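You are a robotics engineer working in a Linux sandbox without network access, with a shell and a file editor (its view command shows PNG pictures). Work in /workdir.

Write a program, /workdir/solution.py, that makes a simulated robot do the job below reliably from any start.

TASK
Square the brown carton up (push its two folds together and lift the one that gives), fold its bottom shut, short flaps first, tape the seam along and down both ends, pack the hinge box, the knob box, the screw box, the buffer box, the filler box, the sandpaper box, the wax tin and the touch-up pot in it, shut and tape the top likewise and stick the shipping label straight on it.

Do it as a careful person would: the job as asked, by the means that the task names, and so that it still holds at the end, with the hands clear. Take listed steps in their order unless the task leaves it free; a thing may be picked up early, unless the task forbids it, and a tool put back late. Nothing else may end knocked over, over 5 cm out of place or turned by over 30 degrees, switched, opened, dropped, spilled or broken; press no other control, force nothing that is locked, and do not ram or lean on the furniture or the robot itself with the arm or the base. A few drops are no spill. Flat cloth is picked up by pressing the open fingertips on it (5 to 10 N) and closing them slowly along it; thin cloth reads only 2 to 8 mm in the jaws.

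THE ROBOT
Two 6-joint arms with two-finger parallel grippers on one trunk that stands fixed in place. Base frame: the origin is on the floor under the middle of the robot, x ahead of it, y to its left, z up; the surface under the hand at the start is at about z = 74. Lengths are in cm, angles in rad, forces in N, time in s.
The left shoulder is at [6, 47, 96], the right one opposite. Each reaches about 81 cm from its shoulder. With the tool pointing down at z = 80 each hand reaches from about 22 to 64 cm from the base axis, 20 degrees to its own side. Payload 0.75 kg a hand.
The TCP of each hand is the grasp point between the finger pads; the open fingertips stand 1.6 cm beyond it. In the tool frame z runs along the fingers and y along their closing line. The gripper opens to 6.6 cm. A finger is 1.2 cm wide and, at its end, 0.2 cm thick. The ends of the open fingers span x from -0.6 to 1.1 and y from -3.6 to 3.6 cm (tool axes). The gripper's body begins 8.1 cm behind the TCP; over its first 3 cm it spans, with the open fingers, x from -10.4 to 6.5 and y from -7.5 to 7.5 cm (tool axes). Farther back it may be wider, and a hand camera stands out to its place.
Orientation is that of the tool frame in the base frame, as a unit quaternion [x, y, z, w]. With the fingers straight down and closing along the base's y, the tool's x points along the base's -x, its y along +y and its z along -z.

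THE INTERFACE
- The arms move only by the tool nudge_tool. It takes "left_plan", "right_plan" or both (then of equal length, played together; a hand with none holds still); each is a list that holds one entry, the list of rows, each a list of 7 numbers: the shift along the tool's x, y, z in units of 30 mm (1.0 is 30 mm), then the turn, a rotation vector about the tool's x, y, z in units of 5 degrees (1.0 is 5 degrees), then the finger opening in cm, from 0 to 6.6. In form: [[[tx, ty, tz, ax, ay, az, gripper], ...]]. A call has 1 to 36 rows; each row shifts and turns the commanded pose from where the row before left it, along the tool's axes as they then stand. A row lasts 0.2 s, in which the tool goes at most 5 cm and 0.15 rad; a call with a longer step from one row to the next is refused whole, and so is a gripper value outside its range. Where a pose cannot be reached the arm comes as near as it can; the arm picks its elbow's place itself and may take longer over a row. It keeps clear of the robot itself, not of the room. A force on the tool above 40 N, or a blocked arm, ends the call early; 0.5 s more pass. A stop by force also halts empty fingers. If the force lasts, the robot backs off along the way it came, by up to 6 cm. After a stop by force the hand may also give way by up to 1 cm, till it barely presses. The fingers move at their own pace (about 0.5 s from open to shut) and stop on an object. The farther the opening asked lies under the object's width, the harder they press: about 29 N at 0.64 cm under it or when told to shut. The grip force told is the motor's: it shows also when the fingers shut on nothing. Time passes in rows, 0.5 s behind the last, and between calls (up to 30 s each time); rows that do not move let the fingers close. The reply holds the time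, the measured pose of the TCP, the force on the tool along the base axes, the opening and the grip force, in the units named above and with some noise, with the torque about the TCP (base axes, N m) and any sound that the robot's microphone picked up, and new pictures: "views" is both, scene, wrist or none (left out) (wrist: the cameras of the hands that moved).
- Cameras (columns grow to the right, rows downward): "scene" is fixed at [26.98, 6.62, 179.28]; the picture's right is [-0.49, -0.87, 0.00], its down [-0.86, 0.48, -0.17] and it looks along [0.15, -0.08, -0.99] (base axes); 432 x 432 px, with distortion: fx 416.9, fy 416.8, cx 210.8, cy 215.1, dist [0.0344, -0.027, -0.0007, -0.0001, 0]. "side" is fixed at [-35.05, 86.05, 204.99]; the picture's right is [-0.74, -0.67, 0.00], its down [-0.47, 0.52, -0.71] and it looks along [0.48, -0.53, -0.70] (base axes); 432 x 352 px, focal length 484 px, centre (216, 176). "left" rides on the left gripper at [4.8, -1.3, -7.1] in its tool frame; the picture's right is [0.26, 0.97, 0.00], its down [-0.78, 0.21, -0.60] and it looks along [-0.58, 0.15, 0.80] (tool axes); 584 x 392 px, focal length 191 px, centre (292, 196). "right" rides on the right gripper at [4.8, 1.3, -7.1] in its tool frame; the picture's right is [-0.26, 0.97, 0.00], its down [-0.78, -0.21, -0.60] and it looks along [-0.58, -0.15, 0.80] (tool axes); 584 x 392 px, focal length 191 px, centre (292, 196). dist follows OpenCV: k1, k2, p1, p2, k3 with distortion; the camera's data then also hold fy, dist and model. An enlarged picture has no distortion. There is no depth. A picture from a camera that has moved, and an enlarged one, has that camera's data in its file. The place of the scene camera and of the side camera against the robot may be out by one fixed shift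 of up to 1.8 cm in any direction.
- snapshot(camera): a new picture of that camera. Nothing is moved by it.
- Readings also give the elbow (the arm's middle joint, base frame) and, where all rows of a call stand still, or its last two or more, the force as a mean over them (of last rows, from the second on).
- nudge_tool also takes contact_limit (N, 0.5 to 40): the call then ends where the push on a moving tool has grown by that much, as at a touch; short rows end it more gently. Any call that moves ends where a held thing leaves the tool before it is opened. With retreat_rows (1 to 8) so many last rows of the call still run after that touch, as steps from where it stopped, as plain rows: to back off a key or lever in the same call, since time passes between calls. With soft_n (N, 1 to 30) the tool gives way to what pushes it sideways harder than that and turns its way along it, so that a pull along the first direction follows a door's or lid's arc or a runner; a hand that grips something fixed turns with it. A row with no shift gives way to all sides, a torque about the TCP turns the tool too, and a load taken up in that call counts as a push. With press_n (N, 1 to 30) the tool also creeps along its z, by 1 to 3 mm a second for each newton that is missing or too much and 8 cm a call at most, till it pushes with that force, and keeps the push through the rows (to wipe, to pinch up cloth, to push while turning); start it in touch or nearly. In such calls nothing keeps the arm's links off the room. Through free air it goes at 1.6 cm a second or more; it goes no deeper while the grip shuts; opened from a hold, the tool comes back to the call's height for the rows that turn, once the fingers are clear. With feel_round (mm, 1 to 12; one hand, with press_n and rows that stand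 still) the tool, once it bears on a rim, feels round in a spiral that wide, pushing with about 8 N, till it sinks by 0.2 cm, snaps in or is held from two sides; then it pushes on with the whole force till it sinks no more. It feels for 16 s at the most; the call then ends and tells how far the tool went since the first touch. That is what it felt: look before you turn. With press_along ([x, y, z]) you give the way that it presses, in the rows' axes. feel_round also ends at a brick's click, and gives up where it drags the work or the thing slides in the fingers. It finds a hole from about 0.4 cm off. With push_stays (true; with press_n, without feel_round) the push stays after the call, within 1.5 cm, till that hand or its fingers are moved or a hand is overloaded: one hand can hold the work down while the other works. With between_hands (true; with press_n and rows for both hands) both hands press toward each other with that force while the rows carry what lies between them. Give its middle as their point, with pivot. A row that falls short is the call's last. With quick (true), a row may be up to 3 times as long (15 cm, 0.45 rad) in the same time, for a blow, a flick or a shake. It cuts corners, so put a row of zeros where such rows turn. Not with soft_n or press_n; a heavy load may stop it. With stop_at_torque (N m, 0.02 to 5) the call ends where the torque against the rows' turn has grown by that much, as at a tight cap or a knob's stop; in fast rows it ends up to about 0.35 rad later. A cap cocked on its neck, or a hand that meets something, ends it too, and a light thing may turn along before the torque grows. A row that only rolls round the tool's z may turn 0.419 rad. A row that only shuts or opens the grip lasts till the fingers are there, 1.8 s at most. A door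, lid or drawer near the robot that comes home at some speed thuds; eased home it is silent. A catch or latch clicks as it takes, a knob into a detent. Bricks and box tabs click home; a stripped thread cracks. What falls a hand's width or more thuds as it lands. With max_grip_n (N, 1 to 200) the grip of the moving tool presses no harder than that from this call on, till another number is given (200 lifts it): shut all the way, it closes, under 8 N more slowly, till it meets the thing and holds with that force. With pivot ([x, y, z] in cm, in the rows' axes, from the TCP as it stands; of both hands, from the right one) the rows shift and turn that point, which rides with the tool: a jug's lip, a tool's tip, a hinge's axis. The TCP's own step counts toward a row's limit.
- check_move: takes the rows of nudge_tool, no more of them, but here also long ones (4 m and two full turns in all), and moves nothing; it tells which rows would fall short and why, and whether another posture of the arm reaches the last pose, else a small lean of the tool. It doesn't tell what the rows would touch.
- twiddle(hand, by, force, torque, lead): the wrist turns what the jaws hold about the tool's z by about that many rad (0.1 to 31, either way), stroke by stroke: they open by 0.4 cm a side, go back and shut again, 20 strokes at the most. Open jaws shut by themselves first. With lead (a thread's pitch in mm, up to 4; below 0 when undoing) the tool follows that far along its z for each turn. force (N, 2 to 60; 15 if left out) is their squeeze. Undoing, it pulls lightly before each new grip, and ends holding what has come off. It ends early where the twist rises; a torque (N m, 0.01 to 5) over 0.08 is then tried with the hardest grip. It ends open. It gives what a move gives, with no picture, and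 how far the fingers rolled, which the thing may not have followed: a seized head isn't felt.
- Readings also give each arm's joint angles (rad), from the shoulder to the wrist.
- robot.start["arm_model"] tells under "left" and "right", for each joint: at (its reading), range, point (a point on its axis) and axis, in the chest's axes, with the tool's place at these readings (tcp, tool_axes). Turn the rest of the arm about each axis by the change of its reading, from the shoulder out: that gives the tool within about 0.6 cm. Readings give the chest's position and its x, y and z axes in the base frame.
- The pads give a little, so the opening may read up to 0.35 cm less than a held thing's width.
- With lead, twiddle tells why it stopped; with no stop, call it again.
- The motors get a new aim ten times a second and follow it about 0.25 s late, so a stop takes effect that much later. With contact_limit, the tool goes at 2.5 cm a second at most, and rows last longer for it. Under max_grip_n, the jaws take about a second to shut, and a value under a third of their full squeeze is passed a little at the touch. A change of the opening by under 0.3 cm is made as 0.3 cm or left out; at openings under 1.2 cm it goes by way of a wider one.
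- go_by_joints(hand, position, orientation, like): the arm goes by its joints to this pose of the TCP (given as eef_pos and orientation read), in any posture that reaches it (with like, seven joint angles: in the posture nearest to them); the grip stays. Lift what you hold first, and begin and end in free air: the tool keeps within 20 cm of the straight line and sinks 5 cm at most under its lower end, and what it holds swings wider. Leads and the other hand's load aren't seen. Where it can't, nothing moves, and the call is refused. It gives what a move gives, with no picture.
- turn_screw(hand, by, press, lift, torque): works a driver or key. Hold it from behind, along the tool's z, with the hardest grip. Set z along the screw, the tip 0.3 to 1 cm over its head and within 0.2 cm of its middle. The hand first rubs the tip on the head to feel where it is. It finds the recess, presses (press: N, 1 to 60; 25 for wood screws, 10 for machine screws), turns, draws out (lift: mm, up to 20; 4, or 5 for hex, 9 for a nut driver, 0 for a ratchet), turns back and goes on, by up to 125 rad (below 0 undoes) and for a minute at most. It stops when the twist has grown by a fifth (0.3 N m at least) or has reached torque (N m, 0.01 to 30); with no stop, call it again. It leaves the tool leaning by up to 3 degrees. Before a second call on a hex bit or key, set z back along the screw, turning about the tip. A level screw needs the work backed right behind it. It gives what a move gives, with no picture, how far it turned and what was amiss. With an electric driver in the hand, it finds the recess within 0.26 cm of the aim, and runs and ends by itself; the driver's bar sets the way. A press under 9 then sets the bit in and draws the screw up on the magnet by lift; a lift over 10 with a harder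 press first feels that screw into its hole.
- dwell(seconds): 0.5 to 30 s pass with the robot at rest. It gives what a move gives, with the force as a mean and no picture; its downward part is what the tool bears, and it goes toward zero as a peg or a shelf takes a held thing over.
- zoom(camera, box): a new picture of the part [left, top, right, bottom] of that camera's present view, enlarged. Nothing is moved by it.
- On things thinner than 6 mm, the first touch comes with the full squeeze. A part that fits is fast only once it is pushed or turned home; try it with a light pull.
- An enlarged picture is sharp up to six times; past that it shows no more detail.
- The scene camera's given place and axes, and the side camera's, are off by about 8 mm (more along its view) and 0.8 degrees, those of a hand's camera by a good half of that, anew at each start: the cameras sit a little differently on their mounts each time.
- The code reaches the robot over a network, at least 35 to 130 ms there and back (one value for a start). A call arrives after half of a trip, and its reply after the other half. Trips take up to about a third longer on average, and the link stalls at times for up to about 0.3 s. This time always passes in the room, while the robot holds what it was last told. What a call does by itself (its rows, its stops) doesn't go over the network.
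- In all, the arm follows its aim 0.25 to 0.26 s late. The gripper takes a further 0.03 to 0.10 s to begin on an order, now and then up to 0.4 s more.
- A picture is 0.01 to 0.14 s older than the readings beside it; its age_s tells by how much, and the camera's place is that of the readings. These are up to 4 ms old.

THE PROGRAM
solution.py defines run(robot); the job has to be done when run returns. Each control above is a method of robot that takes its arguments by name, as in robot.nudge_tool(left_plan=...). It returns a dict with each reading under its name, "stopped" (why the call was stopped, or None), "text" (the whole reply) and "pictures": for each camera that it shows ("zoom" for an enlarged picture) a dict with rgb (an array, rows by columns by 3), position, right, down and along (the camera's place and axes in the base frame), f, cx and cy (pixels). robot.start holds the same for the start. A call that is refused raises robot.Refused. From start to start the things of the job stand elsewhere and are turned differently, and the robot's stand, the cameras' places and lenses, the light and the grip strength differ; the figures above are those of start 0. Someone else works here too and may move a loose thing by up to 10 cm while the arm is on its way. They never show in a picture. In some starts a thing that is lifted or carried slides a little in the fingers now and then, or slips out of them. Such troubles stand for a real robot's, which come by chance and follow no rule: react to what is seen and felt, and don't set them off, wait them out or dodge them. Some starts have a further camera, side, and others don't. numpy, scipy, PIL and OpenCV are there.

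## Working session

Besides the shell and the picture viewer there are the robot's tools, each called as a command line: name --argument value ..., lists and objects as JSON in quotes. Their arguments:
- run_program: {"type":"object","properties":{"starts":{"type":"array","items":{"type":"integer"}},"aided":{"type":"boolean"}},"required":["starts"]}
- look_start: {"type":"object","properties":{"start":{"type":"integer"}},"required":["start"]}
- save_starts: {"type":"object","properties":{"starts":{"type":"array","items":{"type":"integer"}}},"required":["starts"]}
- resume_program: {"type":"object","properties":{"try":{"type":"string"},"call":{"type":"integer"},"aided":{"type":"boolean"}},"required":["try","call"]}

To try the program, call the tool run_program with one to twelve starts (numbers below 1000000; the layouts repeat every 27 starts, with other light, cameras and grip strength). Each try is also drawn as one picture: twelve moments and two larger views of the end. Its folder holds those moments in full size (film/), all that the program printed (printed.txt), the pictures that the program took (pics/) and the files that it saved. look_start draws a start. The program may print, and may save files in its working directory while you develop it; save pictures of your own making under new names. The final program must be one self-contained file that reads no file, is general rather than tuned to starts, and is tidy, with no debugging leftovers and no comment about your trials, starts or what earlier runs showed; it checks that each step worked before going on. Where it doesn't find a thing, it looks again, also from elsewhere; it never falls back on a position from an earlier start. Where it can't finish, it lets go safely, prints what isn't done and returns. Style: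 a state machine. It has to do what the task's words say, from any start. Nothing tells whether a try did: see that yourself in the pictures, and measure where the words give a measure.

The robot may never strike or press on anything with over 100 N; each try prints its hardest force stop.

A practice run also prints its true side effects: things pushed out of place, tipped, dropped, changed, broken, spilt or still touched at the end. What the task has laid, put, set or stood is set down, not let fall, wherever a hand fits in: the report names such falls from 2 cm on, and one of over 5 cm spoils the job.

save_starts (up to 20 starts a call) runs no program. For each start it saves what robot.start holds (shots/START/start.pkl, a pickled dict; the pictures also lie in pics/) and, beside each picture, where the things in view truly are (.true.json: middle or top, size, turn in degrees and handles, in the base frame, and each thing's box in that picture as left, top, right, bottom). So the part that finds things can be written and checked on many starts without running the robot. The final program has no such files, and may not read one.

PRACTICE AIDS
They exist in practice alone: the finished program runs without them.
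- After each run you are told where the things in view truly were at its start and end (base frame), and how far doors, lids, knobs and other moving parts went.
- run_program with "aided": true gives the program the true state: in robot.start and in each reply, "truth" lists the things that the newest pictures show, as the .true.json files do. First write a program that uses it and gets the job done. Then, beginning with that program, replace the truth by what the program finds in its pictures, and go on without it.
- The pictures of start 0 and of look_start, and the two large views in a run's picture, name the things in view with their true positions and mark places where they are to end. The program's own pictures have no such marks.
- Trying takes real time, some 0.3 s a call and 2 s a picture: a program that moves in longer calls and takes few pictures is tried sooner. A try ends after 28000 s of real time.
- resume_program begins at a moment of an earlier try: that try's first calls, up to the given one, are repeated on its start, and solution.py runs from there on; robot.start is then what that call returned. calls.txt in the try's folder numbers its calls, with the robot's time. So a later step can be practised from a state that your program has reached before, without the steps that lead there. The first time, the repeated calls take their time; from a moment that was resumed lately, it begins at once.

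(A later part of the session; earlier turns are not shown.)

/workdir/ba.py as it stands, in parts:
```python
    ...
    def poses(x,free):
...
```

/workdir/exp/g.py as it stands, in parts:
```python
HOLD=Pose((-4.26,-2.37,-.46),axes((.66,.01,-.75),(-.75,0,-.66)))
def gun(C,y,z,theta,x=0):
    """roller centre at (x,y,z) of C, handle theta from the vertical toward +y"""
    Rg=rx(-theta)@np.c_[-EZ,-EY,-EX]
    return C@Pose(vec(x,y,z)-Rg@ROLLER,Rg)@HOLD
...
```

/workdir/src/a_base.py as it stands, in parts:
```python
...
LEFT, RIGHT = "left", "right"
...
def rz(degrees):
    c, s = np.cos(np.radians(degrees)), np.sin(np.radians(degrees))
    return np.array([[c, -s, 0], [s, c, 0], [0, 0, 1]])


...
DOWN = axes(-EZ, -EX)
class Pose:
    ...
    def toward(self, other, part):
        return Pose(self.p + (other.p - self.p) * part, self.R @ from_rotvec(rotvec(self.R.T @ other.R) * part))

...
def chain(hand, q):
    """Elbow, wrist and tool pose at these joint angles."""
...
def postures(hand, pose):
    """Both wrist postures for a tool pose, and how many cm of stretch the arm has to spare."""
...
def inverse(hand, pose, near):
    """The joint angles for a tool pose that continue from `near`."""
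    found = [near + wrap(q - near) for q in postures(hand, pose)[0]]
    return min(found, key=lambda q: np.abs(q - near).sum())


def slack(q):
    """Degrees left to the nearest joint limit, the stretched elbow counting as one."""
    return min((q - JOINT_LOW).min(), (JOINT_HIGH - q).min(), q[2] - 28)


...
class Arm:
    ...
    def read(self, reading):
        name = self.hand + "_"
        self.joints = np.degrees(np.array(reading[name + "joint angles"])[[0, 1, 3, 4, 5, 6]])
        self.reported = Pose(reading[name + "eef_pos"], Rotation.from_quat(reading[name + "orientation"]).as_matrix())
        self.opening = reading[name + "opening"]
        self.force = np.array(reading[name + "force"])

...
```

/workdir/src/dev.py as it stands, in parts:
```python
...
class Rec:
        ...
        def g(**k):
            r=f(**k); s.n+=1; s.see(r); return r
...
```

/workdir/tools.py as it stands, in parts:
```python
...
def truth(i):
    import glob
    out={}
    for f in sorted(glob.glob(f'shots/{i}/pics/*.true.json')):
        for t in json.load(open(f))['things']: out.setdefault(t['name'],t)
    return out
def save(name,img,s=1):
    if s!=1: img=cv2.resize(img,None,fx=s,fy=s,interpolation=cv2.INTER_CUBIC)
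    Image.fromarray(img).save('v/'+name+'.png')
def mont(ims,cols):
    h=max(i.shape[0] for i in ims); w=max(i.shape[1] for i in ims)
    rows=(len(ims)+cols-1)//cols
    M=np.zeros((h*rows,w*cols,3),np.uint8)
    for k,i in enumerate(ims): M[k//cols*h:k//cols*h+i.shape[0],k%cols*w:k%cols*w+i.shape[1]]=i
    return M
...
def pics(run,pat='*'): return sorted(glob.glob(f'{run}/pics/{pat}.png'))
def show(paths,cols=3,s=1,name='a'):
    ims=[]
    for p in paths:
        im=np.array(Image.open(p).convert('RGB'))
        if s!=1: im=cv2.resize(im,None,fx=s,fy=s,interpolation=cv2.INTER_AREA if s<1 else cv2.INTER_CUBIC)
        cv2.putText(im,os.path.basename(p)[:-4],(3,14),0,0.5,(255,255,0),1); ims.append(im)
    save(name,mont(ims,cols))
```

View /workdir/v/a.png

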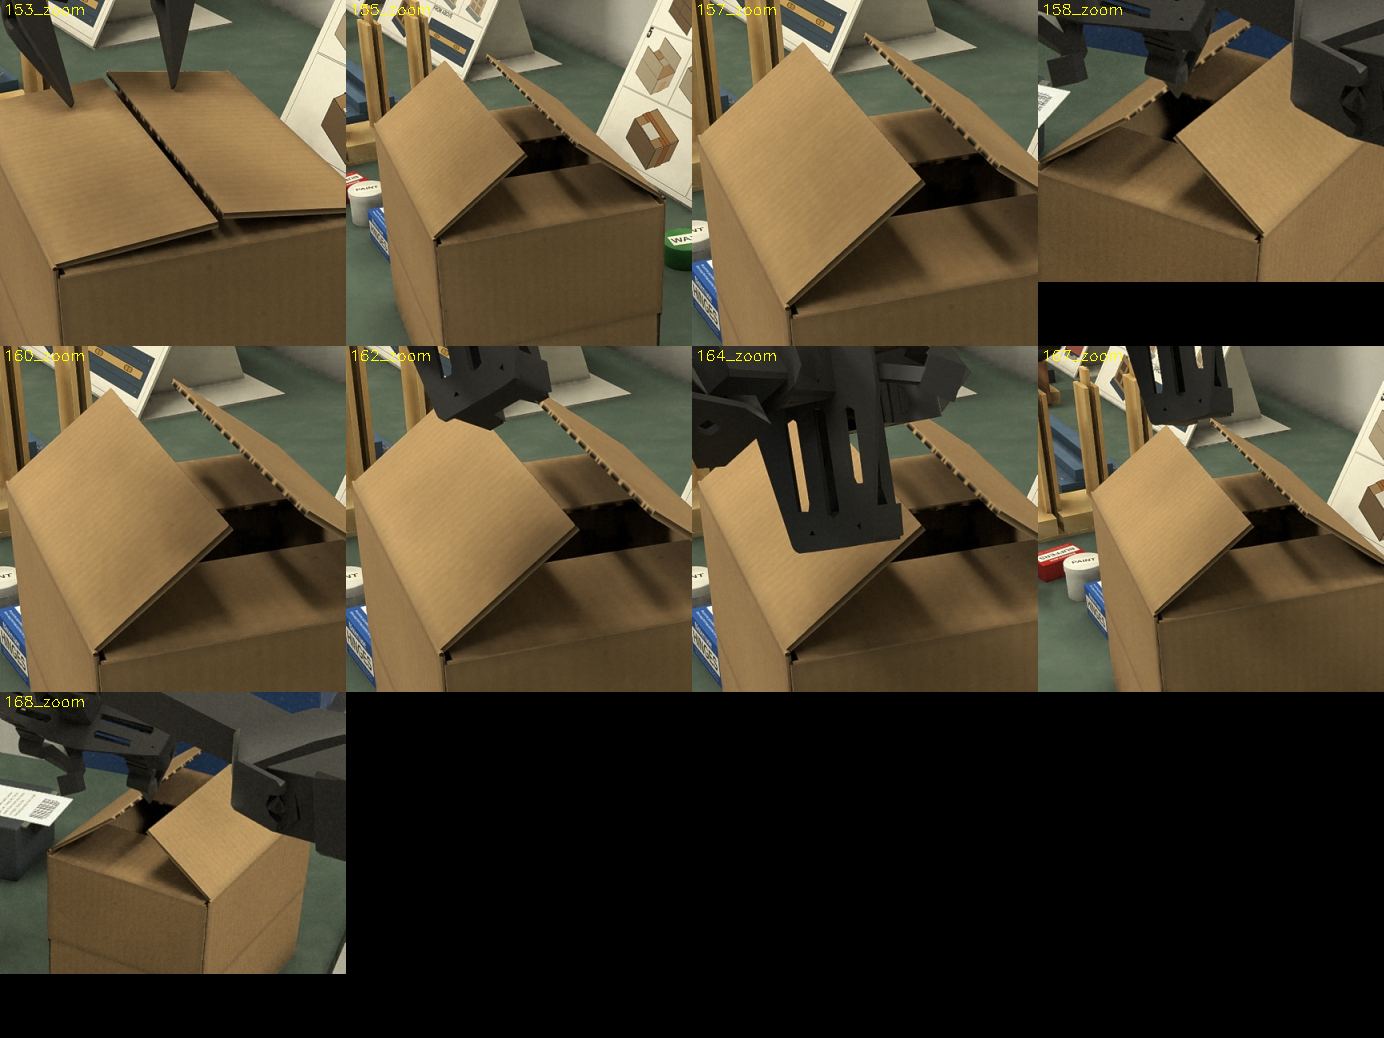

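View /workdir/runs/041_start2/film.png

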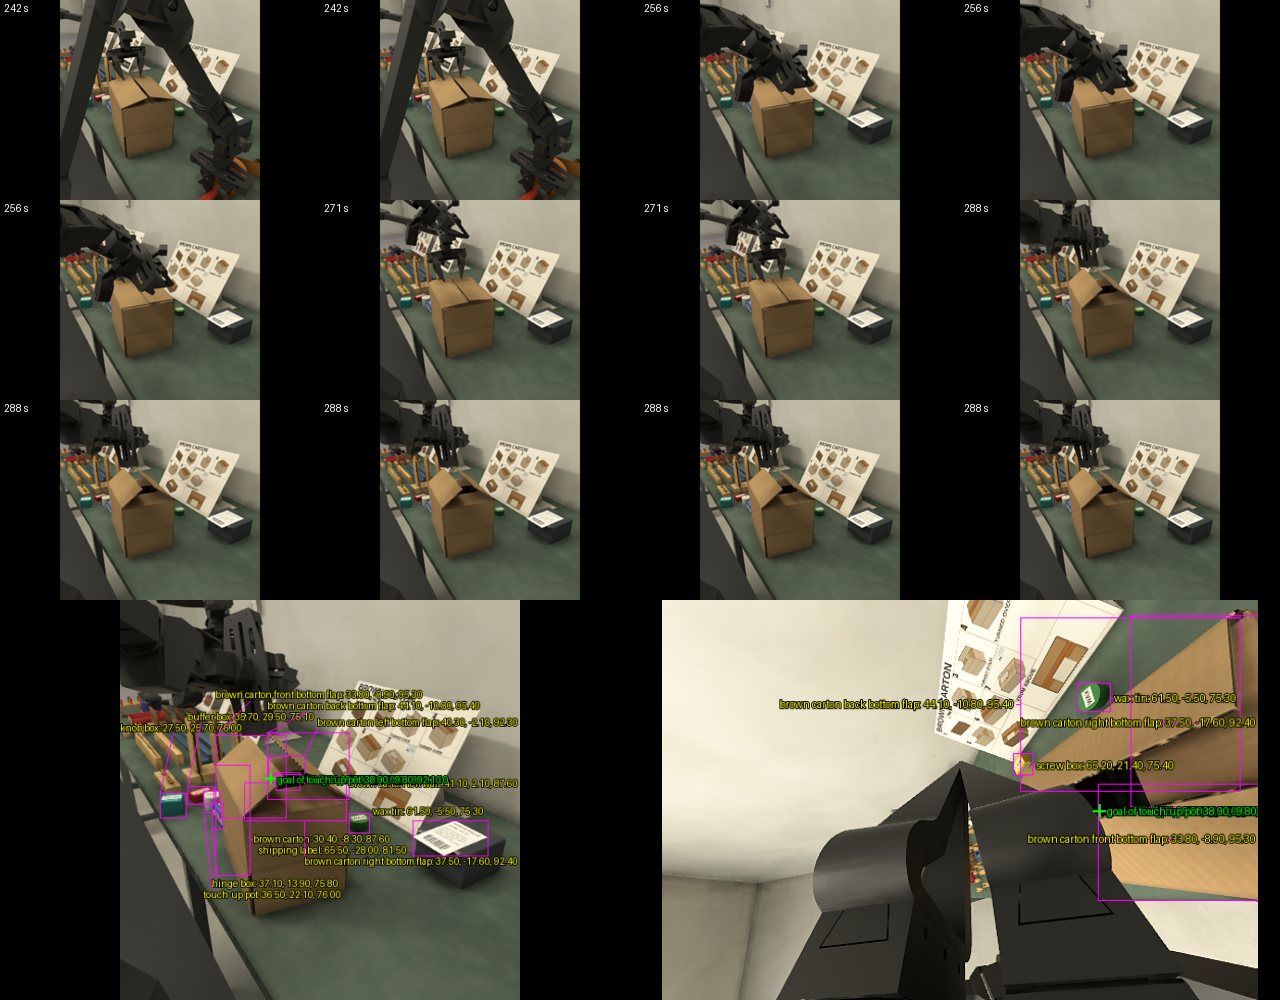

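```bash
cd /workdir && cat exp/e13.py exp/e14.py; sed -n 88,116p runs/041_start2/calls.txt | cut -c1-200; cat runs/040_start2/log.txt | cut -c1-220; ls runs/041_start2 runs/041_start2/film
```

```text
HOLD=Pose((-4.26,-2.37,-.46),axes((.66,.01,-.75),(-.75,0,-.66)))
def gun(C,y,z,theta,x=0):
    """roller centre at (x,y,z) of C, handle theta from the vertical toward +y"""
    Rg=rx(-theta)@np.c_[-EZ,-EY,-EX]
    return C@Pose(vec(x,y,z)-Rg@ROLLER,Rg)@HOLD
def endtool(h,t): s=SIDE[h]; return axes((0,s*sind(t),-cosd(t)),(0,-s,0))
def run(robot):
    m,L,R=begin(robot,2,'037_start2',91)
    C=Pose((38.85,-9.9,92.6),rz(-10)); c=C.p
    G=Pose((44.9,-46.1,76.9),rz(10)); R.grip=5; L.grip=6.6
    m.world=carton_blocks(C,(90,90),(49,49))
    g=G@Pose((-4.1,-1.7,-.55),DOWN)
    def hold(z,y=7): return C@tip_at((0,y,z),endtool(LEFT,35))
    m.move(right=[R.goal+vec(0,-15,3),g+vec(0,0,20),g+vec(0,0,5)],left=[L.goal+vec(0,0,3),hold(9)]); m.settle(LEFT,RIGHT)
    m.world=carton_blocks(C,(90,90),(90,90))
    m.move(right=g,left=hold(0),speed=1,free=False)
    m.jaws(right=0,rows=5); R.held=HOLD.inv()@GUN
    m.move(right=g+vec(0,0,14),speed=1,free=False)
    look(m,c,25)
    m.move(right=[g+vec(0,0,28),gun(C,-18,-5,-30)],spin=5,free=False); m.settle(RIGHT)
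    look(m,c+vec(0,-12,0),25); say(m.robot.truth.get('red tape gun'), R.pose@HOLD.inv()@vec(0,0,0))
    m.move(right=gun(C,-13,-5,-30),speed=.6,free=False)
    look(m,c+vec(0,-12,0),12)
    m.move(right=gun(C,-13,-1,-30),speed=.6,free=False)
    look(m,c+vec(0,-12,0),12)
    m.move(right=[gun(C,-12.2-.8*cosd(a),.4+.8*sind(a),-30) for a in (0,30,60,90)]+[gun(C,-8,1.2,-20)],speed=.6,free=False)
    look(m,c+vec(0,-12,0),12)
    m.move(right=gun(C,0,1.2,0),speed=.6,free=False)
    look(m,c+vec(0,-8,0),12)
def run(robot):
    m,L,R=begin(robot,2,'039_start2',98)
    C=Pose((38.9,-9.85,92.6),rz(-10)); c=C.p
    G=Pose((44.9,-46.1,76.9),rz(10))
    g=G@Pose((-4.1,-1.7,-.55),DOWN)
    def hold(z,y=7): return C@tip_at((0,y,z),endtool(LEFT,35))
    m.world=carton_blocks(C,(90,90),(90,90))
    m.move(left=hold(-1.6),speed=1,free=False)
    def go(*way,**k):
        m.move(right=[gun(C,y,z+.6,th) for y,z,th in way],free=False,**k)
        say('     roller',C.inv()@R.pose@HOLD.inv()@ROLLER-vec(0,0,.6))
    m.move(right=[g+vec(0,0,28),gun(C,-18,-5,-15)],spin=5,free=False); m.settle(RIGHT)
    look(m,c+vec(0,-12,0),25)
    go((-12.7,-5.5,-15),speed=.6)
    go((-12.9,-2,-15),speed=.6)
    look(m,c+vec(0,-12,0),12)
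    go((-12.9,1,-15),(-12.6,2.6,-15),speed=.6)
    look(m,c+vec(0,-12,0),12)
    go((-10,2.6,-15),speed=.6)
    look(m,c+vec(0,-12,0),12)
    go((-9,1.0,-15),(-5,1.0,-12),speed=.6)
    look(m,c+vec(0,-8,0),12)
    go((0,1.0,-12),speed=.6)
    look(m,c+vec(0,-8,0),12)
88 215.8 s snapshot
89 226.4 s dwell
90 226.5 s snapshot
91 229.2 s nudge_tool
92 234.6 s nudge_tool
93 235.7 s nudge_tool
94 236.7 s nudge_tool
95 237.8 s nudge_tool
96 240.2 s nudge_tool
97 242.0 s nudge_tool
98 245.5 s nudge_tool
99 246.6 s nudge_tool
100 251.0 s nudge_tool
101 255.7 s nudge_tool
102 256.8 s nudge_tool
103 256.9 s zoom
104 259.4 s nudge_tool
105 261.2 s nudge_tool
106 261.4 s zoom
107 263.6 s nudge_tool
108 263.8 s zoom
109 265.4 s nudge_tool
110 265.6 s zoom
111 268.9 s nudge_tool
112 269.0 s zoom
113 271.4 s nudge_tool
114 273.5 s nudge_tool
115 273.6 s zoom
116 275.7 s nudge_tool
99 246.6  l tip [40.5 -3.2 93.2] err [0.4 -0.2 2.2] F [2 0 13] g 6.43
101 255.3  r tip [36. -34.8 102.8] err [-0.1 0.1 -0.8] F [4 5 -3] g 2.18
102 256.3  r tip [36.3 -35. 103.6] err [0.1 -0.1 0. ] F [3 1 -8] g 2.18
    back bottom flap 88 | front bottom flap 90 | left bottom flap 90 | left wall 90 brown carton [30.4, -8.4, 87.6] yaw -100.0 tilt 90 red tape gun [34.6, -35.2, 99.2] yaw 79.0 tilt 90
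104 258.9  r tip [37.1 -30.2 104. ] err [0. -0.4 0.3] F [-3 -8 -5] g 2.23
     roller [  0.39 -13.46  -5.35]
105 260.8  r tip [37.1 -30.1 106.9] err [0. -0.1 -0.3] F [2 -2 -8] g 2.21
     roller [ -0.01 -13.39  -2.41]
    back bottom flap 88 | front bottom flap 90 | left bottom flap 90 | left wall 90 brown carton [30.4, -8.4, 87.6] yaw -100.0 tilt 90 red tape gun [35.4, -30.7, 102.5] yaw 79.0 tilt 90
107 263.2  r tip [37. -29.6 111.4] err [-0.1 0. -0.3] F [-1 -2 -8] g 2.20
     roller [ -0.22 -12.58   2.27]
    back bottom flap 88 | front bottom flap 90 | left bottom flap 90 | left wall 90 brown carton [30.4, -8.4, 87.6] yaw -100.0 tilt 90 red tape gun [35.3, -30.0, 107.0] yaw 80.0 tilt 90
109 265.0  r tip [37.4 -27.1 112. ] err [-0.1 -0.1 0.2] F [-2 -5 -8] g 2.20
     roller [ 0.04 -9.84  2.88]
    back bottom flap 88 | front bottom flap 90 | left bottom flap 90 | left wall 90 brown carton [30.4, -8.4, 87.6] yaw -100.0 tilt 90 red tape gun [35.8, -27.5, 107.4] yaw 76.0 tilt 91
111 268.4  r tip [38.5 -21.4 111.1] err [-0.1 -0.1 0.6] F [-2 -6 -4] g 2.20 heard: rip, rip
     roller [ 0.24 -4.54  1.79]
    back bottom flap 90 | front bottom flap 90 | left bottom flap 90 | left wall 90 brown carton [30.3, -8.4, 87.6] yaw -100.0 tilt 90 red tape gun [36.9, -21.8, 106.7] yaw 75.0 tilt 91
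113 271.0  r tip [39.3 -16.4 111.1] err [-0.1 -0. 0.5] F [-3 -6 -6] g 2.20
     roller [0.13 0.4  1.68]
    back bottom flap 90 | front bottom flap 90 | left bottom flap 90 | left wall 90 brown carton [30.3, -8.4, 87.6] yaw -100.0 tilt 90 red tape gun [37.7, -16.9, 106.8] yaw 76.0 tilt 91
runs/041_start2:
calls.pkl
calls.txt
film
film.png
log.txt
pics
printed.txt
solution.py
state.pkl

runs/041_start2/film:
00_242s.png
01_242s.png
02_256s.png
03_256s.png
04_256s.png
05_271s.png
06_271s.png
07_288s.png
08_288s.png
09_288s.png
10_288s.png
11_288s.png
```

```bash
cd /workdir && cat runs/041_start2/printed.txt | head -20; ls runs/041_start2/pics | head -50; ls runs/039_start2/pics runs/040_start2/pics; cat runs/039_start2/log.txt | cut -c1-200 | head -12; python3 -c "
from tools import *
for k,v in truth(2).items():
    if 'gun' in k or 'label' in k: print(v)
"
```

```text
153_zoom.json
153_zoom.png
155_zoom.json
155_zoom.png
157_zoom.json
157_zoom.png
158_zoom.json
158_zoom.png
160_zoom.json
160_zoom.png
162_zoom.json
162_zoom.png
164_zoom.json
164_zoom.png
167_zoom.json
167_zoom.png
168_zoom.json
168_zoom.png
runs/039_start2/pics:
132_zoom.json
132_zoom.png
136_zoom.json
136_zoom.png
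138_zoom.json
138_zoom.png
140_zoom.json
140_zoom.png
142_zoom.json
142_zoom.png
145_zoom.json
145_zoom.png

runs/040_start2/pics:
138_zoom.json
138_zoom.png
141_zoom.json
141_zoom.png
143_zoom.json
143_zoom.png
145_zoom.json
145_zoom.png
147_zoom.json
147_zoom.png
150_zoom.json
150_zoom.png
92 234.6  l tip [40.3 -3. 101.7] err [0.2 0. 0.1] F [-8 9 -3] g 6.55 r tip [41.1 -48.2 79.6] err [-0.1 0.3 -0.2] F [2 0 2] g 4.97
93 235.7  r tip [40.8 -48.4 79.5] err [-0.3 0.1 -0.3] F [0 -1 1] g 4.97
94 236.7  l tip [40.2 -3.1 101.4] err [0.2 -0.1 -0.2] F [10 -11 4] g 6.55 r tip [41.7 -48.5 79.9] err [0.5 -0. 0.2] F [-5 0 0] g 4.97
95 237.8  l tip [39.8 -2.8 101.4] err [-0.2 0.2 -0.2] F [-1 0 -4] g 6.55 r tip [40.8 -48.4 79.3] err [-0.4 0.1 -0.4] F [3 0 0] g 4.97
96 240.2  l tip [40.5 -3.1 94.3] err [0.4 -0. 1.7] F [2 0 11] g 6.50 r tip [40.9 -48.3 74.9] err [-0.2 0.2 0.1] F [1 0 3] g 4.97
97 242.0  r tip [40.9 -48.2 74.7] err [-0.3 0.3 -0. ] F [3 -2 9] g 2.21 left_mean force: [1.93, -0.75, 10.16] right_mean force: [1.3, -0.64, 6.54]
98 245.5  r tip [41.1 -48.5 88.2] err [-0.1 -0.1 -0.6] F [-1 0 -9] g 2.18
    back bottom flap 76 | front bottom flap 77 | left bottom flap 90 | left wall 90 brown carton [30.4, -8.3, 87.6] yaw -100.0 tilt 90 red tape gun [44.2, -45.5, 86.7] yaw 10.0 tilt 42
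100 253.5  r tip [35.2 -38.8 100.3] err [-0.2 0. -0.9] F [6 3 -2] g 2.18
101 254.6  r tip [35.5 -38.8 101.2] err [0.1 0.1 0.1] F [2 1 -9] g 2.18
    back bottom flap 77 | front bottom flap 78 | left bottom flap 90 | left wall 90 brown carton [30.4, -8.3, 87.6] yaw -100.0 tilt 90 red tape gun [34.0, -37.6, 96.7] yaw 80.0 tilt 90
{'name': 'red tape gun', 'centre': [34.0, -37.6, 96.7], 'size': [30.7, 12.5, 5.8], 'yaw': 80.0, 'tilt': 90, 'foot_top_z': [80.2, 113.1], 'handles': [[33.5, -40.7, 105.6]], 'n': 102} [ 33.77 -38.9   97
{'name': 'shipping label', 'centre': [65.5, -28.0, 81.5], 'size': [7.6, 11.4, 0.0], 'yaw': -90.0, 'tilt': 0, 'foot_top_z': [81.4, 81.6]}
```

```bash
cd /workdir && python3 -c "
from tools import *
show(['runs/041_start2/film/00_242s.png','runs/041_start2/film/02_256s.png']+pics('runs/040_start2','*zoom')[:1]+pics('runs/039_start2','*zoom')[:1],4,1)"
```

```text
(no output)
```

View /workdir/v/a.png

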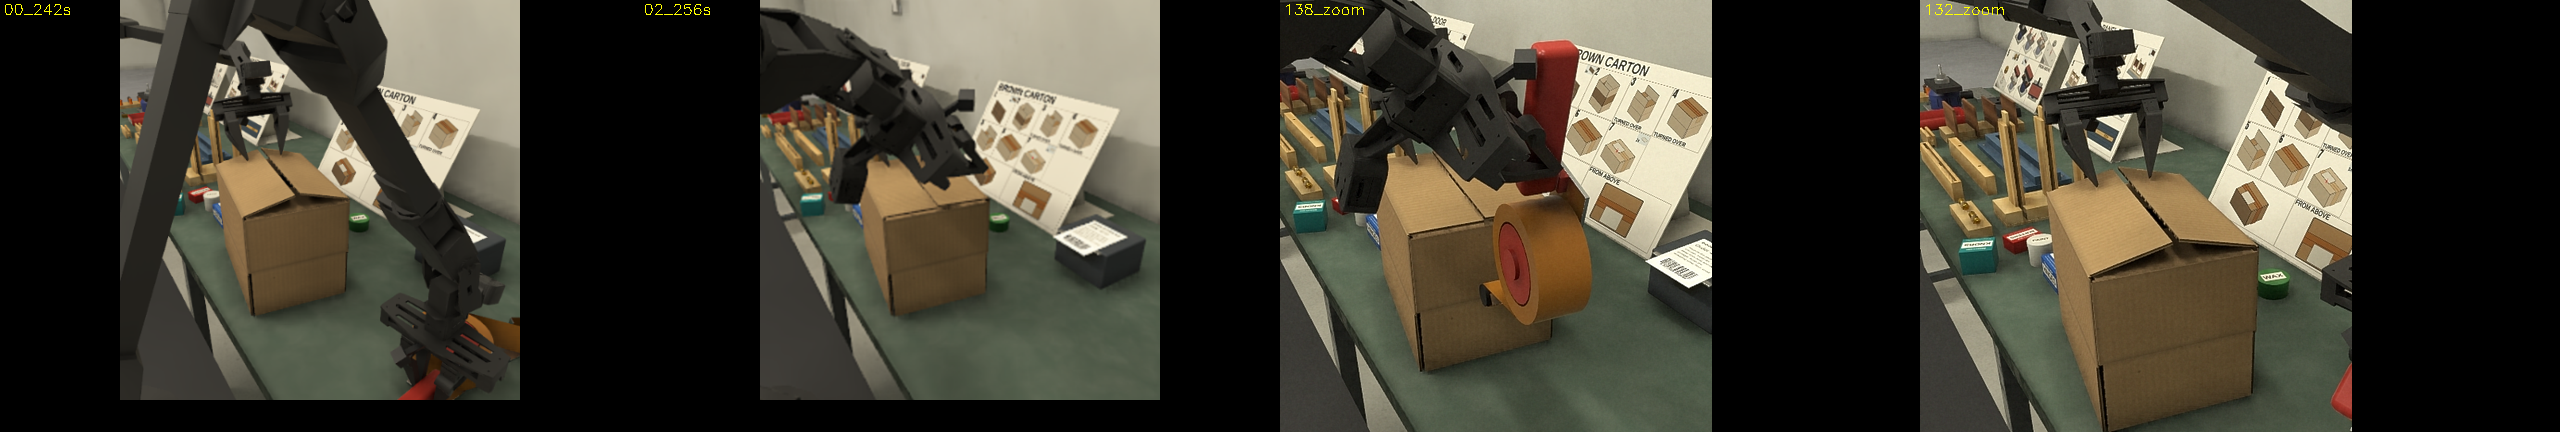

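```bash
cd /workdir && cat > lay.py <<'E'
from tools import *
ims=[];S=3.2
col={'hinge':(40,90,255),'knob':(0,200,200),'screw':(255,230,0),'buffer':(255,40,40),'filler':(255,140,0),'sandpaper':(180,60,220),'wax':(0,200,0),'touch':(255,255,255),'red tape':(255,100,150),'shipping':(200,200,200),'end rail':(150,120,60)}
def px(p): return (int((55-p[1])*S*.62),int((80-p[0])*S*.62))
for i in range(27):
    im=np.full((int(64*S*.62),int(122*S*.62),3),40,np.uint8); T=truth(i)
    def rect(c,yaw,x0,x1,y0,y1,k,t=-1):
        a=np.radians(yaw);R=np.array([[np.cos(a),-np.sin(a)],[np.sin(a),np.cos(a)]])
        P=np.array([px(np.array(c[:2])+R@np.array(q)) for q in((x0,y0),(x1,y0),(x1,y1),(x0,y1))])
        cv2.fillPoly(im,[P],k) if t<0 else cv2.polylines(im,[P],True,k)
    t=T['brown carton']; rect(t['centre'],t['yaw']+90,-13.55,13.55,-29,12,(130,90,50))
    for n,t in T.items():
        for k,c in col.items():
            if n.startswith(k): s=t['size']; rect(t['centre'],t['yaw'],-s[0]/2,s[0]/2,-s[1]/2,s[1]/2,c)
    cv2.circle(im,px((37,-8)),int(15*S*.62),(0,255,0),1); cv2.line(im,px((22,55)),px((22,-67)),(99,99,99))
    cv2.putText(im,str(i),(2,12),0,.45,(255,255,255)); im[0]=0; im[:,0]=0; ims.append(im)
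save('a',mont(ims,5))
E
python3 lay.py; python3 -c "
from tools import *
for i in range(27):
    T=truth(i); g=T.get('red tape gun'); l=T.get('shipping label'); c=T['brown carton']
    print(i,c['centre'][:2],c['yaw'],g and (g['centre'][:2],g['yaw']),l and (l['centre'][:2],l['yaw']))
"
```

```text
0 [41.0, -13.5] -90.0 None ([65.5, -38.0], -90.0)
1 [41.0, -3.5] -90.0 None ([65.5, -28.0], -90.0)
2 [41.0, -3.5] -90.0 None ([65.5, -28.0], -90.0)
3 [36.4, -2.0] -87.0 None ([68.3, -30.4], -102.0)
4 [35.8, -15.6] -90.0 None ([70.9, -40.3], -99.0)
5 [38.2, -15.1] -81.0 None ([68.1, -35.9], -102.0)
6 [46.0, 1.5] -90.0 None ([70.5, -23.0], -90.0)
7 [42.2, 0.3] -74.0 None ([72.3, -22.3], -75.0)
8 [44.8, -2.0] -85.0 None ([66.2, -26.3], -94.0)
9 [41.1, -4.1] -85.0 None ([70.3, -30.8], -91.0)
10 [41.0, -8.5] -90.0 None ([65.5, -33.0], -90.0)
11 [42.6, 4.7] -88.0 None ([63.1, -15.3], -116.0)
12 [33.9, -6.2] -82.0 None ([68.3, -25.3], -109.0)
13 [41.0, -13.5] -90.0 None ([65.5, -38.0], -90.0)
14 [41.0, -13.5] -90.0 None ([65.5, -38.0], -90.0)
15 [46.0, 1.5] -90.0 None ([70.5, -23.0], -90.0)
16 [41.0, 6.5] -90.0 None ([65.5, -18.0], -90.0)
17 [38.6, -13.6] -91.0 None ([75.3, -38.0], -70.0)
18 [42.7, -16.7] -81.0 None ([62.7, -37.4], -79.0)
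19 [35.4, -6.0] -86.0 None ([72.4, -24.8], -103.0)
20 [50.9, -4.2] -92.0 None ([72.2, -26.4], -120.0)
21 [41.0, -8.5] -90.0 None ([65.5, -33.0], -90.0)
22 [39.1, -2.8] -96.0 None ([61.6, -26.7], -89.0)
23 [41.3, -1.5] -80.0 None ([66.2, -25.7], -92.0)
24 [36.1, -1.8] -88.0 None ([63.0, -21.1], -108.0)
25 [40.4, 8.6] -89.0 None ([65.8, -18.0], -84.0)
26 [41.0, 6.5] -90.0 None ([65.5, -18.0], -90.0)
```

View /workdir/v/a.png

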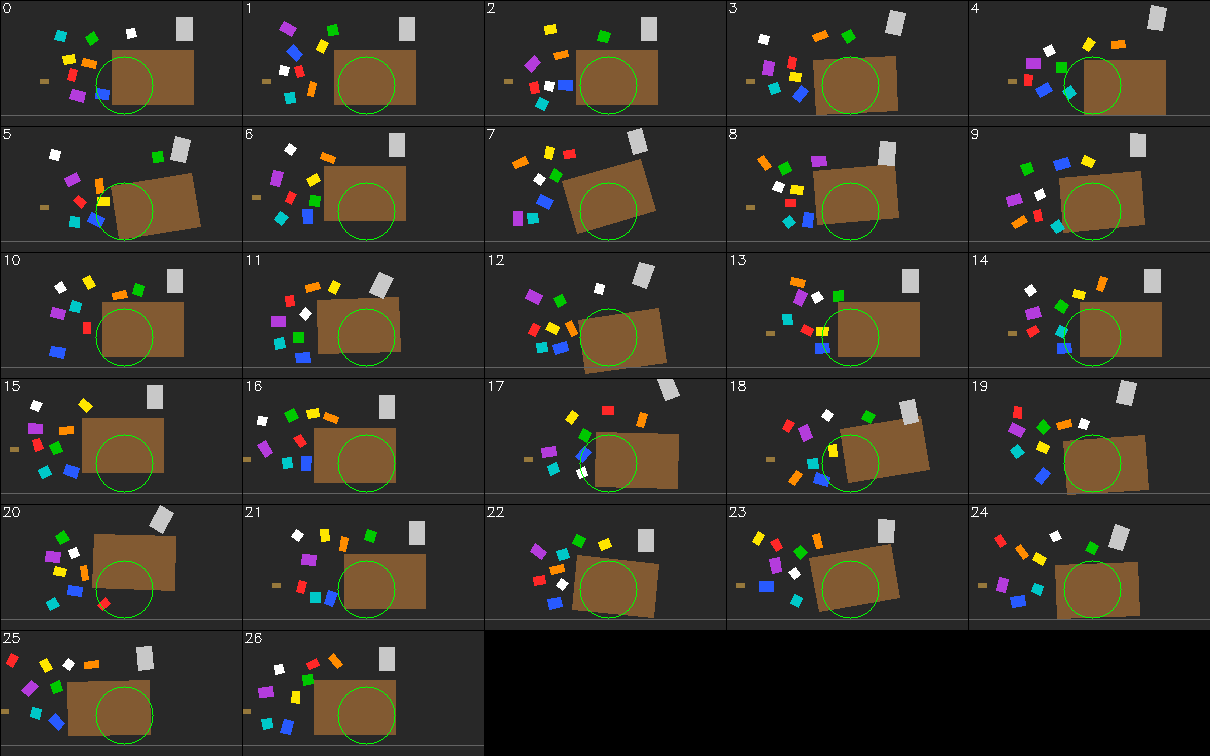

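```bash
cd /workdir && for r in 039 040 041; do sed -n 91,104p runs/${r}_start2/calls.txt | awk '{printf "%s:%s ",$1,$2}'; echo; done; cat exp/e6.py exp/e10.py exp/e11.py; cat exp/e1.py exp/e3.py
```

```text
91:229.2 92:234.6 93:235.7 94:236.7 95:237.8 96:240.2 97:242.0 98:245.5 99:245.6 100:253.5 101:254.6 102:254.7 103:257.2 104:257.3 
91:229.2 92:234.6 93:235.7 94:236.7 95:237.8 96:240.2 97:242.0 98:245.5 99:246.6 100:251.0 101:255.3 102:256.3 103:256.5 104:258.9 
91:229.2 92:234.6 93:235.7 94:236.7 95:237.8 96:240.2 97:242.0 98:245.5 99:246.6 100:251.0 101:255.7 102:256.8 103:256.9 104:259.4 
def run(robot):
    m,L,R=begin(robot,2,'025_start2',56)
    C=Pose((41,-11.8,82.5),rz(-1)); c=C.p+vec(0,0,6)
    def hands(C,gap,shear=0):
        return {h:C@tip_at((0,-s*(12.2+gap)-.5,2.2+s*shear),axes((0,s,0),-EZ)) for h,s in SIDE.items()}
    def through(*ws): return {h:[w[h] for w in ws] for h in SIDE}
    for h in SIDE: say(postures(h,hands(C,2)[h]))
    L.grip=R.grip=6.4
    m.move(**through(hands(C+vec(0,0,10),5),hands(C,3)))
    m.settle(LEFT,RIGHT)
    m.move(**hands(C,-1.2),speed=.7)
    look(m,c,32)
    C1=Pose((40,-10,92),C.R)
    m.move(**hands(C1,-1.2),speed=1.5)
    look(m,c,32)
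    m.move(**through(*[hands(Pose(C1.p,C.R@ry(a)),-1.2) for a in range(5,91,5)]),speed=1.5)
    look(m,c,32)
    C2=Pose((40,-10,87.5),C.R@ry(90))
    m.move(**hands(C2,-1.2),speed=.7)
    look(m,c,32)
    m.move(**hands(C2,4),speed=.7)
    look(m,c,32)
def run(robot):
    m,L,R=begin(robot,2,'026_start2',69)
    C=Pose((39.4,-9.6,92.5),rz(-2.5)); c=C.p
    def endtool(h,t): return rx(SIDE[h]*t)@DOWN
    def shortpt(h,a,x=0,off=0,r=4):
        s=SIDE[h]
        return vec(x,-s*12.15,0)+r*vec(0,s*sind(a),cosd(a))+(.2+off)*vec(0,-s*cosd(a),sind(a))
    def short(h,a,x=1,off=0,r=4.5): return C@tip_at(shortpt(h,a,x,off,r),ry(-8)@endtool(h,np.interp(a,[0,90,150,170],[50,35,10,6])))
    def both(angs,**k): return {h:[short(h,a,**k) for a in angs] for h in SIDE}
    L.grip=0; R.grip=0
    m.move(left=[L.goal+vec(0,3,8),short(LEFT,0,off=3)],right=[R.goal+vec(0,-3,8),short(RIGHT,0,off=3)])
    m.settle(LEFT,RIGHT)
    for top in (160,):
        m.move(**both(range(0,top+1,10)),speed=1.5,free=False)
        look(m,c,25)
        series(m,['left bottom flap','right bottom flap'],[5,10,10])
        m.move(**both(range(top,49,-10)),speed=1.5)
        look(m,c,25)
    series(m,['left bottom flap','right bottom flap'],[5])
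def run(robot):
    m,L,R=begin(robot,2,'035_start2',81)
    C=Pose((39.45,-9.35,92.5),rz(-2.5)); c=C.p
    E={LEFT:-1,RIGHT:1}
    def long(h,b,off=0,r=6.8,y=0.5,up=0):
        s=SIDE[h]; e=E[h]; lean=np.interp(b,[0,60],[20,0])
        F=flap_pose(C,0,e,b)
        return tip_at(F@vec(.8+off,0,r)+C.R@vec(0,-s*y,up),C.R@ry(e*lean)@axes((0,s*sind(42+b*.1),-cosd(42+b*.1)),(0,-s,0)))
    def both(*ks): return {h:[long(h,**k) for k in ks] for h in SIDE}
    m.world=carton_blocks(C,(90,90))
    m.move(left=L.goal+vec(0,3,9),right=R.goal+vec(0,-3,9))
    m.move(**both(dict(b=0,off=2,up=7,y=4),dict(b=0,off=2)))
    look(m,c,25)
    m.world=lambda t:carton_blocks(C,(90,90),(90*t,90*t))
    m.move(**both(*[dict(b=b) for b in range(0,91,10)]),speed=1.2,free=False)
    look(m,c,25)
    series(m,['front bottom flap','back bottom flap'],[10,10])
    m.world=lambda t:carton_blocks(C,(90,90),(min(90,120-60*t),)*2)
    m.move(**both(*[dict(b=b) for b in range(90,39,-10)]+[dict(b=40,up=5,y=6)]),speed=2)
    look(m,c,25)
def run(robot):
    m,L,R=begin(robot,2)
    K=on_table(41,-3.5,0); c=K@vec(0,-6,8)
    RL=K.R@rx(-28)@DOWN; RR=K.R@rx(15)@DOWN
    L.grip=R.grip=0
    A=K@vec(2,12,.3); B=K@vec(0,-12,.3); C=K@vec(0,-29,.4)
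    m.move(left=tip_at(A+vec(0,1.2,12),RL),right=tip_at(C+vec(0,-1.5,12),RR),speed=4)
    m.move(left=tip_at(A+vec(0,1.2,3),RL),right=tip_at(C+vec(0,-1.5,3),RR))
    m.settle(LEFT,RIGHT)
    m.move(left=tip_at(A+vec(0,1.2,0),RL),right=tip_at(C+vec(0,-1.5,0),RR),speed=1)
    look(m,c,32)
    m.move(left=tip_at(A+vec(0,0,0),RL),right=tip_at(C+vec(0,.6,0),RR),speed=.5)
    look(m,c,32)
    def arc(a,r=16.4): return tip_at(B+K.R@vec(0,-r*cosd(a),r*sind(a)),K.R@rx(15+a*.45)@DOWN)
    for a0,a1 in((0,15),(15,45),(45,70)):
        m.move(right=[arc(a) for a in np.arange(a0+3,a1+1,3)],speed=1.5)
        look(m,c,32)
def run(robot):
    m,L,R=begin(robot,2,'016_start2',41)
    K=on_table(40.9,-10.2,-1); c=K@vec(0,0,8)
    B=K@vec(0,-12,.3)
    RL=K.R@rx(-40)@DOWN
    P=K@vec(2,12.3,0)
    def fork(a,r=17.,back=0):
        C=B+K.R@vec(0,-r*cosd(a),r*sind(a)); Rr=K.R@rx(np.interp(a,[45,90,150],[55,30,10]))@DOWN
        return Pose(C,Rr).ahead(-back+np.interp(a,[45,90,150],[.3,.6,-.3]))
    R.grip=3
    m.move(left=[tip_at(P+vec(0,3,3),RL),tip_at(P+vec(0,1,2),RL),tip_at(P+vec(0,1,-.3),RL)],right=[R.goal+vec(0,-12,0),fork(45,back=8),fork(45,back=3)])
    m.move(left=tip_at(P+vec(0,0,-.3),RL),right=fork(45),speed=1)
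    look(m,c,32)
    m.move(right=[fork(a) for a in np.arange(45,91,5)],speed=1.5)
    look(m,c,32)
    m.move(left=[L.goal+vec(0,4,6),L.goal+vec(-5,20,20)])
    look(m,c,32)
    m.move(right=[fork(a) for a in np.arange(90,151,5)],speed=1.5)
    look(m,c,32)
    m.move(right=[fork(a) for a in np.arange(150,89,-5)]+[fork(90,back=4)],speed=1.5)
    look(m,c,32)
    series(m,['left wall'],[2,10])
```

```bash
cd /workdir && cat > geo.py <<'E'
import os; os.makedirs('/tmp/dry',exist_ok=True); _d=os.getcwd(); os.chdir('/tmp/dry')
for f in('src/a_base.py','src/b_shapes.py','src/dev.py','exp/g.py'): exec(open('/workdir/'+f).read())
os.chdir(_d)
def walk(h,poses,flip=0):
    q=postures(h,poses[0])[0][flip]; Q=[];S=[]
    for a,b in zip(poses,poses[1:]+poses[-1:]):
        for t in np.linspace(0,1,6)[:-1]:
            P=a.toward(b,t); q=inverse(h,P,q); Q.append(q); S.append(postures(h,P)[1])
    Q=np.array(Q); return min(S),min(slack(q) for q in Q),np.abs(Q[:,4]).min(),Q
E
cat > /tmp/t.py <<'E'
exec(open('/workdir/geo.py').read())
for cx,cy in((35,-12),(35,-8),(35,-4),(35,0)):
  for yaw in(20,30,40,50,60):
    o=''
    for z in(92.6,84.6):
        C=Pose((cx,cy,z),rz(yaw))
        P=[gun(C,*a) for a in((-17,-5,-25),(-13.4,-5,-25),(-13.4,1,-25),(-5,1.5,-10),(5,1.5,10),(13,1.5,40),(13.4,-6,50),(14.5,-6,25),(20,2,25))]
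        s,k,g,Q=walk(RIGHT,P); o+=' | spare %.1f slack %.0f sing %.0f q3max %.0f q1 %.0f'%(s,k,g,Q[:,2].max(),Q[:,0].max())
    print(cx,cy,yaw,o)
E
python3 /tmp/t.py
```

```text
35 -12 20  | spare -5.2 slack -61 sing 33 q3max 128 q1 87 | spare -3.4 slack -74 sing 18 q3max 137 q1 87
35 -12 30  | spare -0.9 slack -59 sing 37 q3max 117 q1 92 | spare 1.5 slack -71 sing 22 q3max 125 q1 92
35 -12 40  | spare 3.6 slack -60 sing 39 q3max 105 q1 96 | spare 6.9 slack -72 sing 23 q3max 117 q1 96
35 -12 50  | spare 8.3 slack -59 sing 39 q3max 102 q1 100 | spare 12.2 slack -74 sing 24 q3max 115 q1 100
35 -12 60  | spare 6.7 slack -59 sing 39 q3max 107 q1 103 | spare 9.0 slack -75 sing 24 q3max 116 q1 103
35 -8 20  | spare -8.8 slack -61 sing 26 q3max 127 q1 87 | spare -7.4 slack -74 sing 16 q3max 135 q1 87
35 -8 30  | spare -4.5 slack -53 sing 36 q3max 116 q1 91 | spare -2.5 slack -65 sing 20 q3max 124 q1 91
35 -8 40  | spare 0.1 slack -56 sing 38 q3max 104 q1 95 | spare 3.0 slack -67 sing 23 q3max 112 q1 95
35 -8 50  | spare 4.9 slack -55 sing 40 q3max 96 q1 99 | spare 8.5 slack -69 sing 24 q3max 108 q1 99
35 -8 60  | spare 6.1 slack -55 sing 40 q3max 98 q1 102 | spare 8.4 slack -71 sing 24 q3max 108 q1 102
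35 -4 20  | spare -12.4 slack -62 sing 21 q3max 124 q1 88 | spare -11.4 slack -75 sing 13 q3max 133 q1 88
35 -4 30  | spare -8.1 slack -52 sing 31 q3max 114 q1 91 | spare -6.4 slack -64 sing 19 q3max 122 q1 91
35 -4 40  | spare -3.4 slack -50 sing 38 q3max 101 q1 95 | spare -1.0 slack -61 sing 24 q3max 109 q1 95
35 -4 50  | spare 1.4 slack -51 sing 40 q3max 89 q1 98 | spare 4.8 slack -64 sing 26 q3max 102 q1 98
35 -4 60  | spare 5.1 slack -51 sing 41 q3max 88 q1 101 | spare 7.5 slack -66 sing 26 q3max 101 q1 101
35 0 20  | spare -16.3 slack -62 sing 17 q3max 122 q1 88 | spare -15.4 slack -75 sing 8 q3max 130 q1 88
35 0 30  | spare -11.8 slack -51 sing 27 q3max 111 q1 91 | spare -10.4 slack -63 sing 19 q3max 119 q1 91
35 0 40  | spare -7.0 slack -42 sing 37 q3max 98 q1 95 | spare -5.0 slack -54 sing 24 q3max 106 q1 95
35 0 50  | spare -2.1 slack -46 sing 42 q3max 83 q1 98 | spare 0.9 slack -58 sing 27 q3max 95 q1 98
35 0 60  | spare 3.0 slack -46 sing 43 q3max 79 q1 100 | spare 6.3 slack -60 sing 28 q3max 92 q1 100
```

```bash
cd /workdir && cat > /tmp/t.py <<'E'
exec(open('/workdir/geo.py').read())
for z in(92.6,84.6):
  C=Pose((35,-8,z),rz(48))
  A=((-17,-5,-25),(-13.4,-5,-25),(-13.4,1,-25),(-5,1.5,-10),(5,1.5,10),(13,1.5,40),(13.4,-6,50),(14.5,-6,25),(20,2,25))
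  P=[gun(C,*a) for a in A]
  for f in(0,1):
    s,k,g,Q=walk(RIGHT,P,f)
    for a,q in zip(A,Q[::5]): print(z,f,a,np.round(q),np.round(chain(RIGHT,q)[1]))
G=Pose((44.9,-46.1,76.9),rz(10))
print(postures(RIGHT,G@HOLD),postures(RIGHT,G@Pose((-4.1,-1.7,-.55),DOWN)))
E
python3 /tmp/t.py
```

```text
92.6 0 (-17, -5, -25) [  8.  18.  87.  55.  57. 128.] [ 50. -41. 115.]
92.6 0 (-13.4, -5, -25) [ 12.  14.  93.  56.  53. 129.] [ 47. -38. 115.]
92.6 0 (-13.4, 1, -25) [ 12.  12.  84.  50.  59. 139.] [ 47. -38. 121.]
92.6 0 (-5, 1.5, -10) [ 34.  -2.  95.  25.  43. 159.] [ 35. -28. 125.]
92.6 0 (5, 1.5, 10) [ 68.   0.  91. -30.  48. 208.] [ 19. -14. 126.]
92.6 0 (13, 1.5, 40) [ 95.  28.  62. -59.  79. 214.] [  2.   2. 120.]
92.6 0 (13.4, -6, 50) [ 98.  39.  64. -67.  80. 222.] [ -1.   5. 109.]
92.6 0 (14.5, -6, 25) [ 90.  20.  81. -54.  61. 231.] [  6.  -2. 116.]
92.6 0 (20, 2, 25) [ 94.  28.  53. -49.  78. 217.] [  2.   2. 124.]
92.6 1 (-17, -5, -25) [   8.   18.   87. -125.  -57.  -52.] [ 50. -41. 115.]
92.6 1 (-13.4, -5, -25) [  12.   14.   93. -124.  -53.  -51.] [ 47. -38. 115.]
92.6 1 (-13.4, 1, -25) [  12.   12.   84. -130.  -59.  -41.] [ 47. -38. 121.]
92.6 1 (-5, 1.5, -10) [  34.   -2.   95. -155.  -43.  -21.] [ 35. -28. 125.]
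92.6 1 (5, 1.5, 10) [  68.    0.   91. -210.  -48.   28.] [ 19. -14. 126.]
92.6 1 (13, 1.5, 40) [  95.   28.   62. -239.  -79.   34.] [  2.   2. 120.]
92.6 1 (13.4, -6, 50) [  98.   39.   64. -247.  -80.   42.] [ -1.   5. 109.]
92.6 1 (14.5, -6, 25) [  90.   20.   81. -234.  -61.   51.] [  6.  -2. 116.]
92.6 1 (20, 2, 25) [  94.   28.   53. -229.  -78.   37.] [  2.   2. 124.]
84.6 0 (-17, -5, -25) [  8.  24.  94.  63.  50. 114.] [ 50. -41. 107.]
84.6 0 (-13.4, -5, -25) [ 12.  20. 100.  66.  46. 113.] [ 47. -38. 107.]
84.6 0 (-13.4, 1, -25) [ 12.  15.  95.  58.  51. 125.] [ 47. -38. 113.]
84.6 0 (-5, 1.5, -10) [ 34.   1. 107.  35.  30. 147.] [ 35. -28. 117.]
84.6 0 (5, 1.5, 10) [ 68.   2. 103. -40.  36. 221.] [ 19. -14. 118.]
84.6 0 (13, 1.5, 40) [ 95.  30.  74. -63.  72. 227.] [  2.   2. 112.]
84.6 0 (13.4, -6, 50) [ 98.  45.  69. -69.  75. 232.] [ -1.   5. 101.]
84.6 0 (14.5, -6, 25) [ 90.  25.  90. -62.  54. 244.] [  6.  -2. 108.]
84.6 0 (20, 2, 25) [ 94.  28.  69. -53.  68. 229.] [  2.   2. 116.]
84.6 1 (-17, -5, -25) [   8.   24.   94. -117.  -50.  -66.] [ 50. -41. 107.]
84.6 1 (-13.4, -5, -25) [  12.   20.  100. -114.  -46.  -67.] [ 47. -38. 107.]
84.6 1 (-13.4, 1, -25) [  12.   15.   95. -122.  -51.  -55.] [ 47. -38. 113.]
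84.6 1 (-5, 1.5, -10) [  34.    1.  107. -145.  -30.  -33.] [ 35. -28. 117.]
84.6 1 (5, 1.5, 10) [  68.    2.  103. -220.  -36.   41.] [ 19. -14. 118.]
84.6 1 (13, 1.5, 40) [  95.   30.   74. -243.  -72.   47.] [  2.   2. 112.]
84.6 1 (13.4, -6, 50) [  98.   45.   69. -249.  -75.   52.] [ -1.   5. 101.]
84.6 1 (14.5, -6, 25) [  90.   25.   90. -242.  -54.   64.] [  6.  -2. 108.]
84.6 1 (20, 2, 25) [  94.   28.   69. -233.  -68.   49.] [  2.   2. 116.]
([array([ -11.9 ,   23.8 ,  146.55,  151.69,   32.63, -172.43]), array([-11.9 ,  23.8 , 146.55, -28.31, -32.63,   7.57])], np.float64(37.51584791021877)) ([array([ -2.42,  24.41, 120.31,   0.  ,  35.28, -12.42]), array([  -2.42,   24.41,  120.31, -180.  ,  -35.28,  167.58])], np.float64(25.403490550518725))
```

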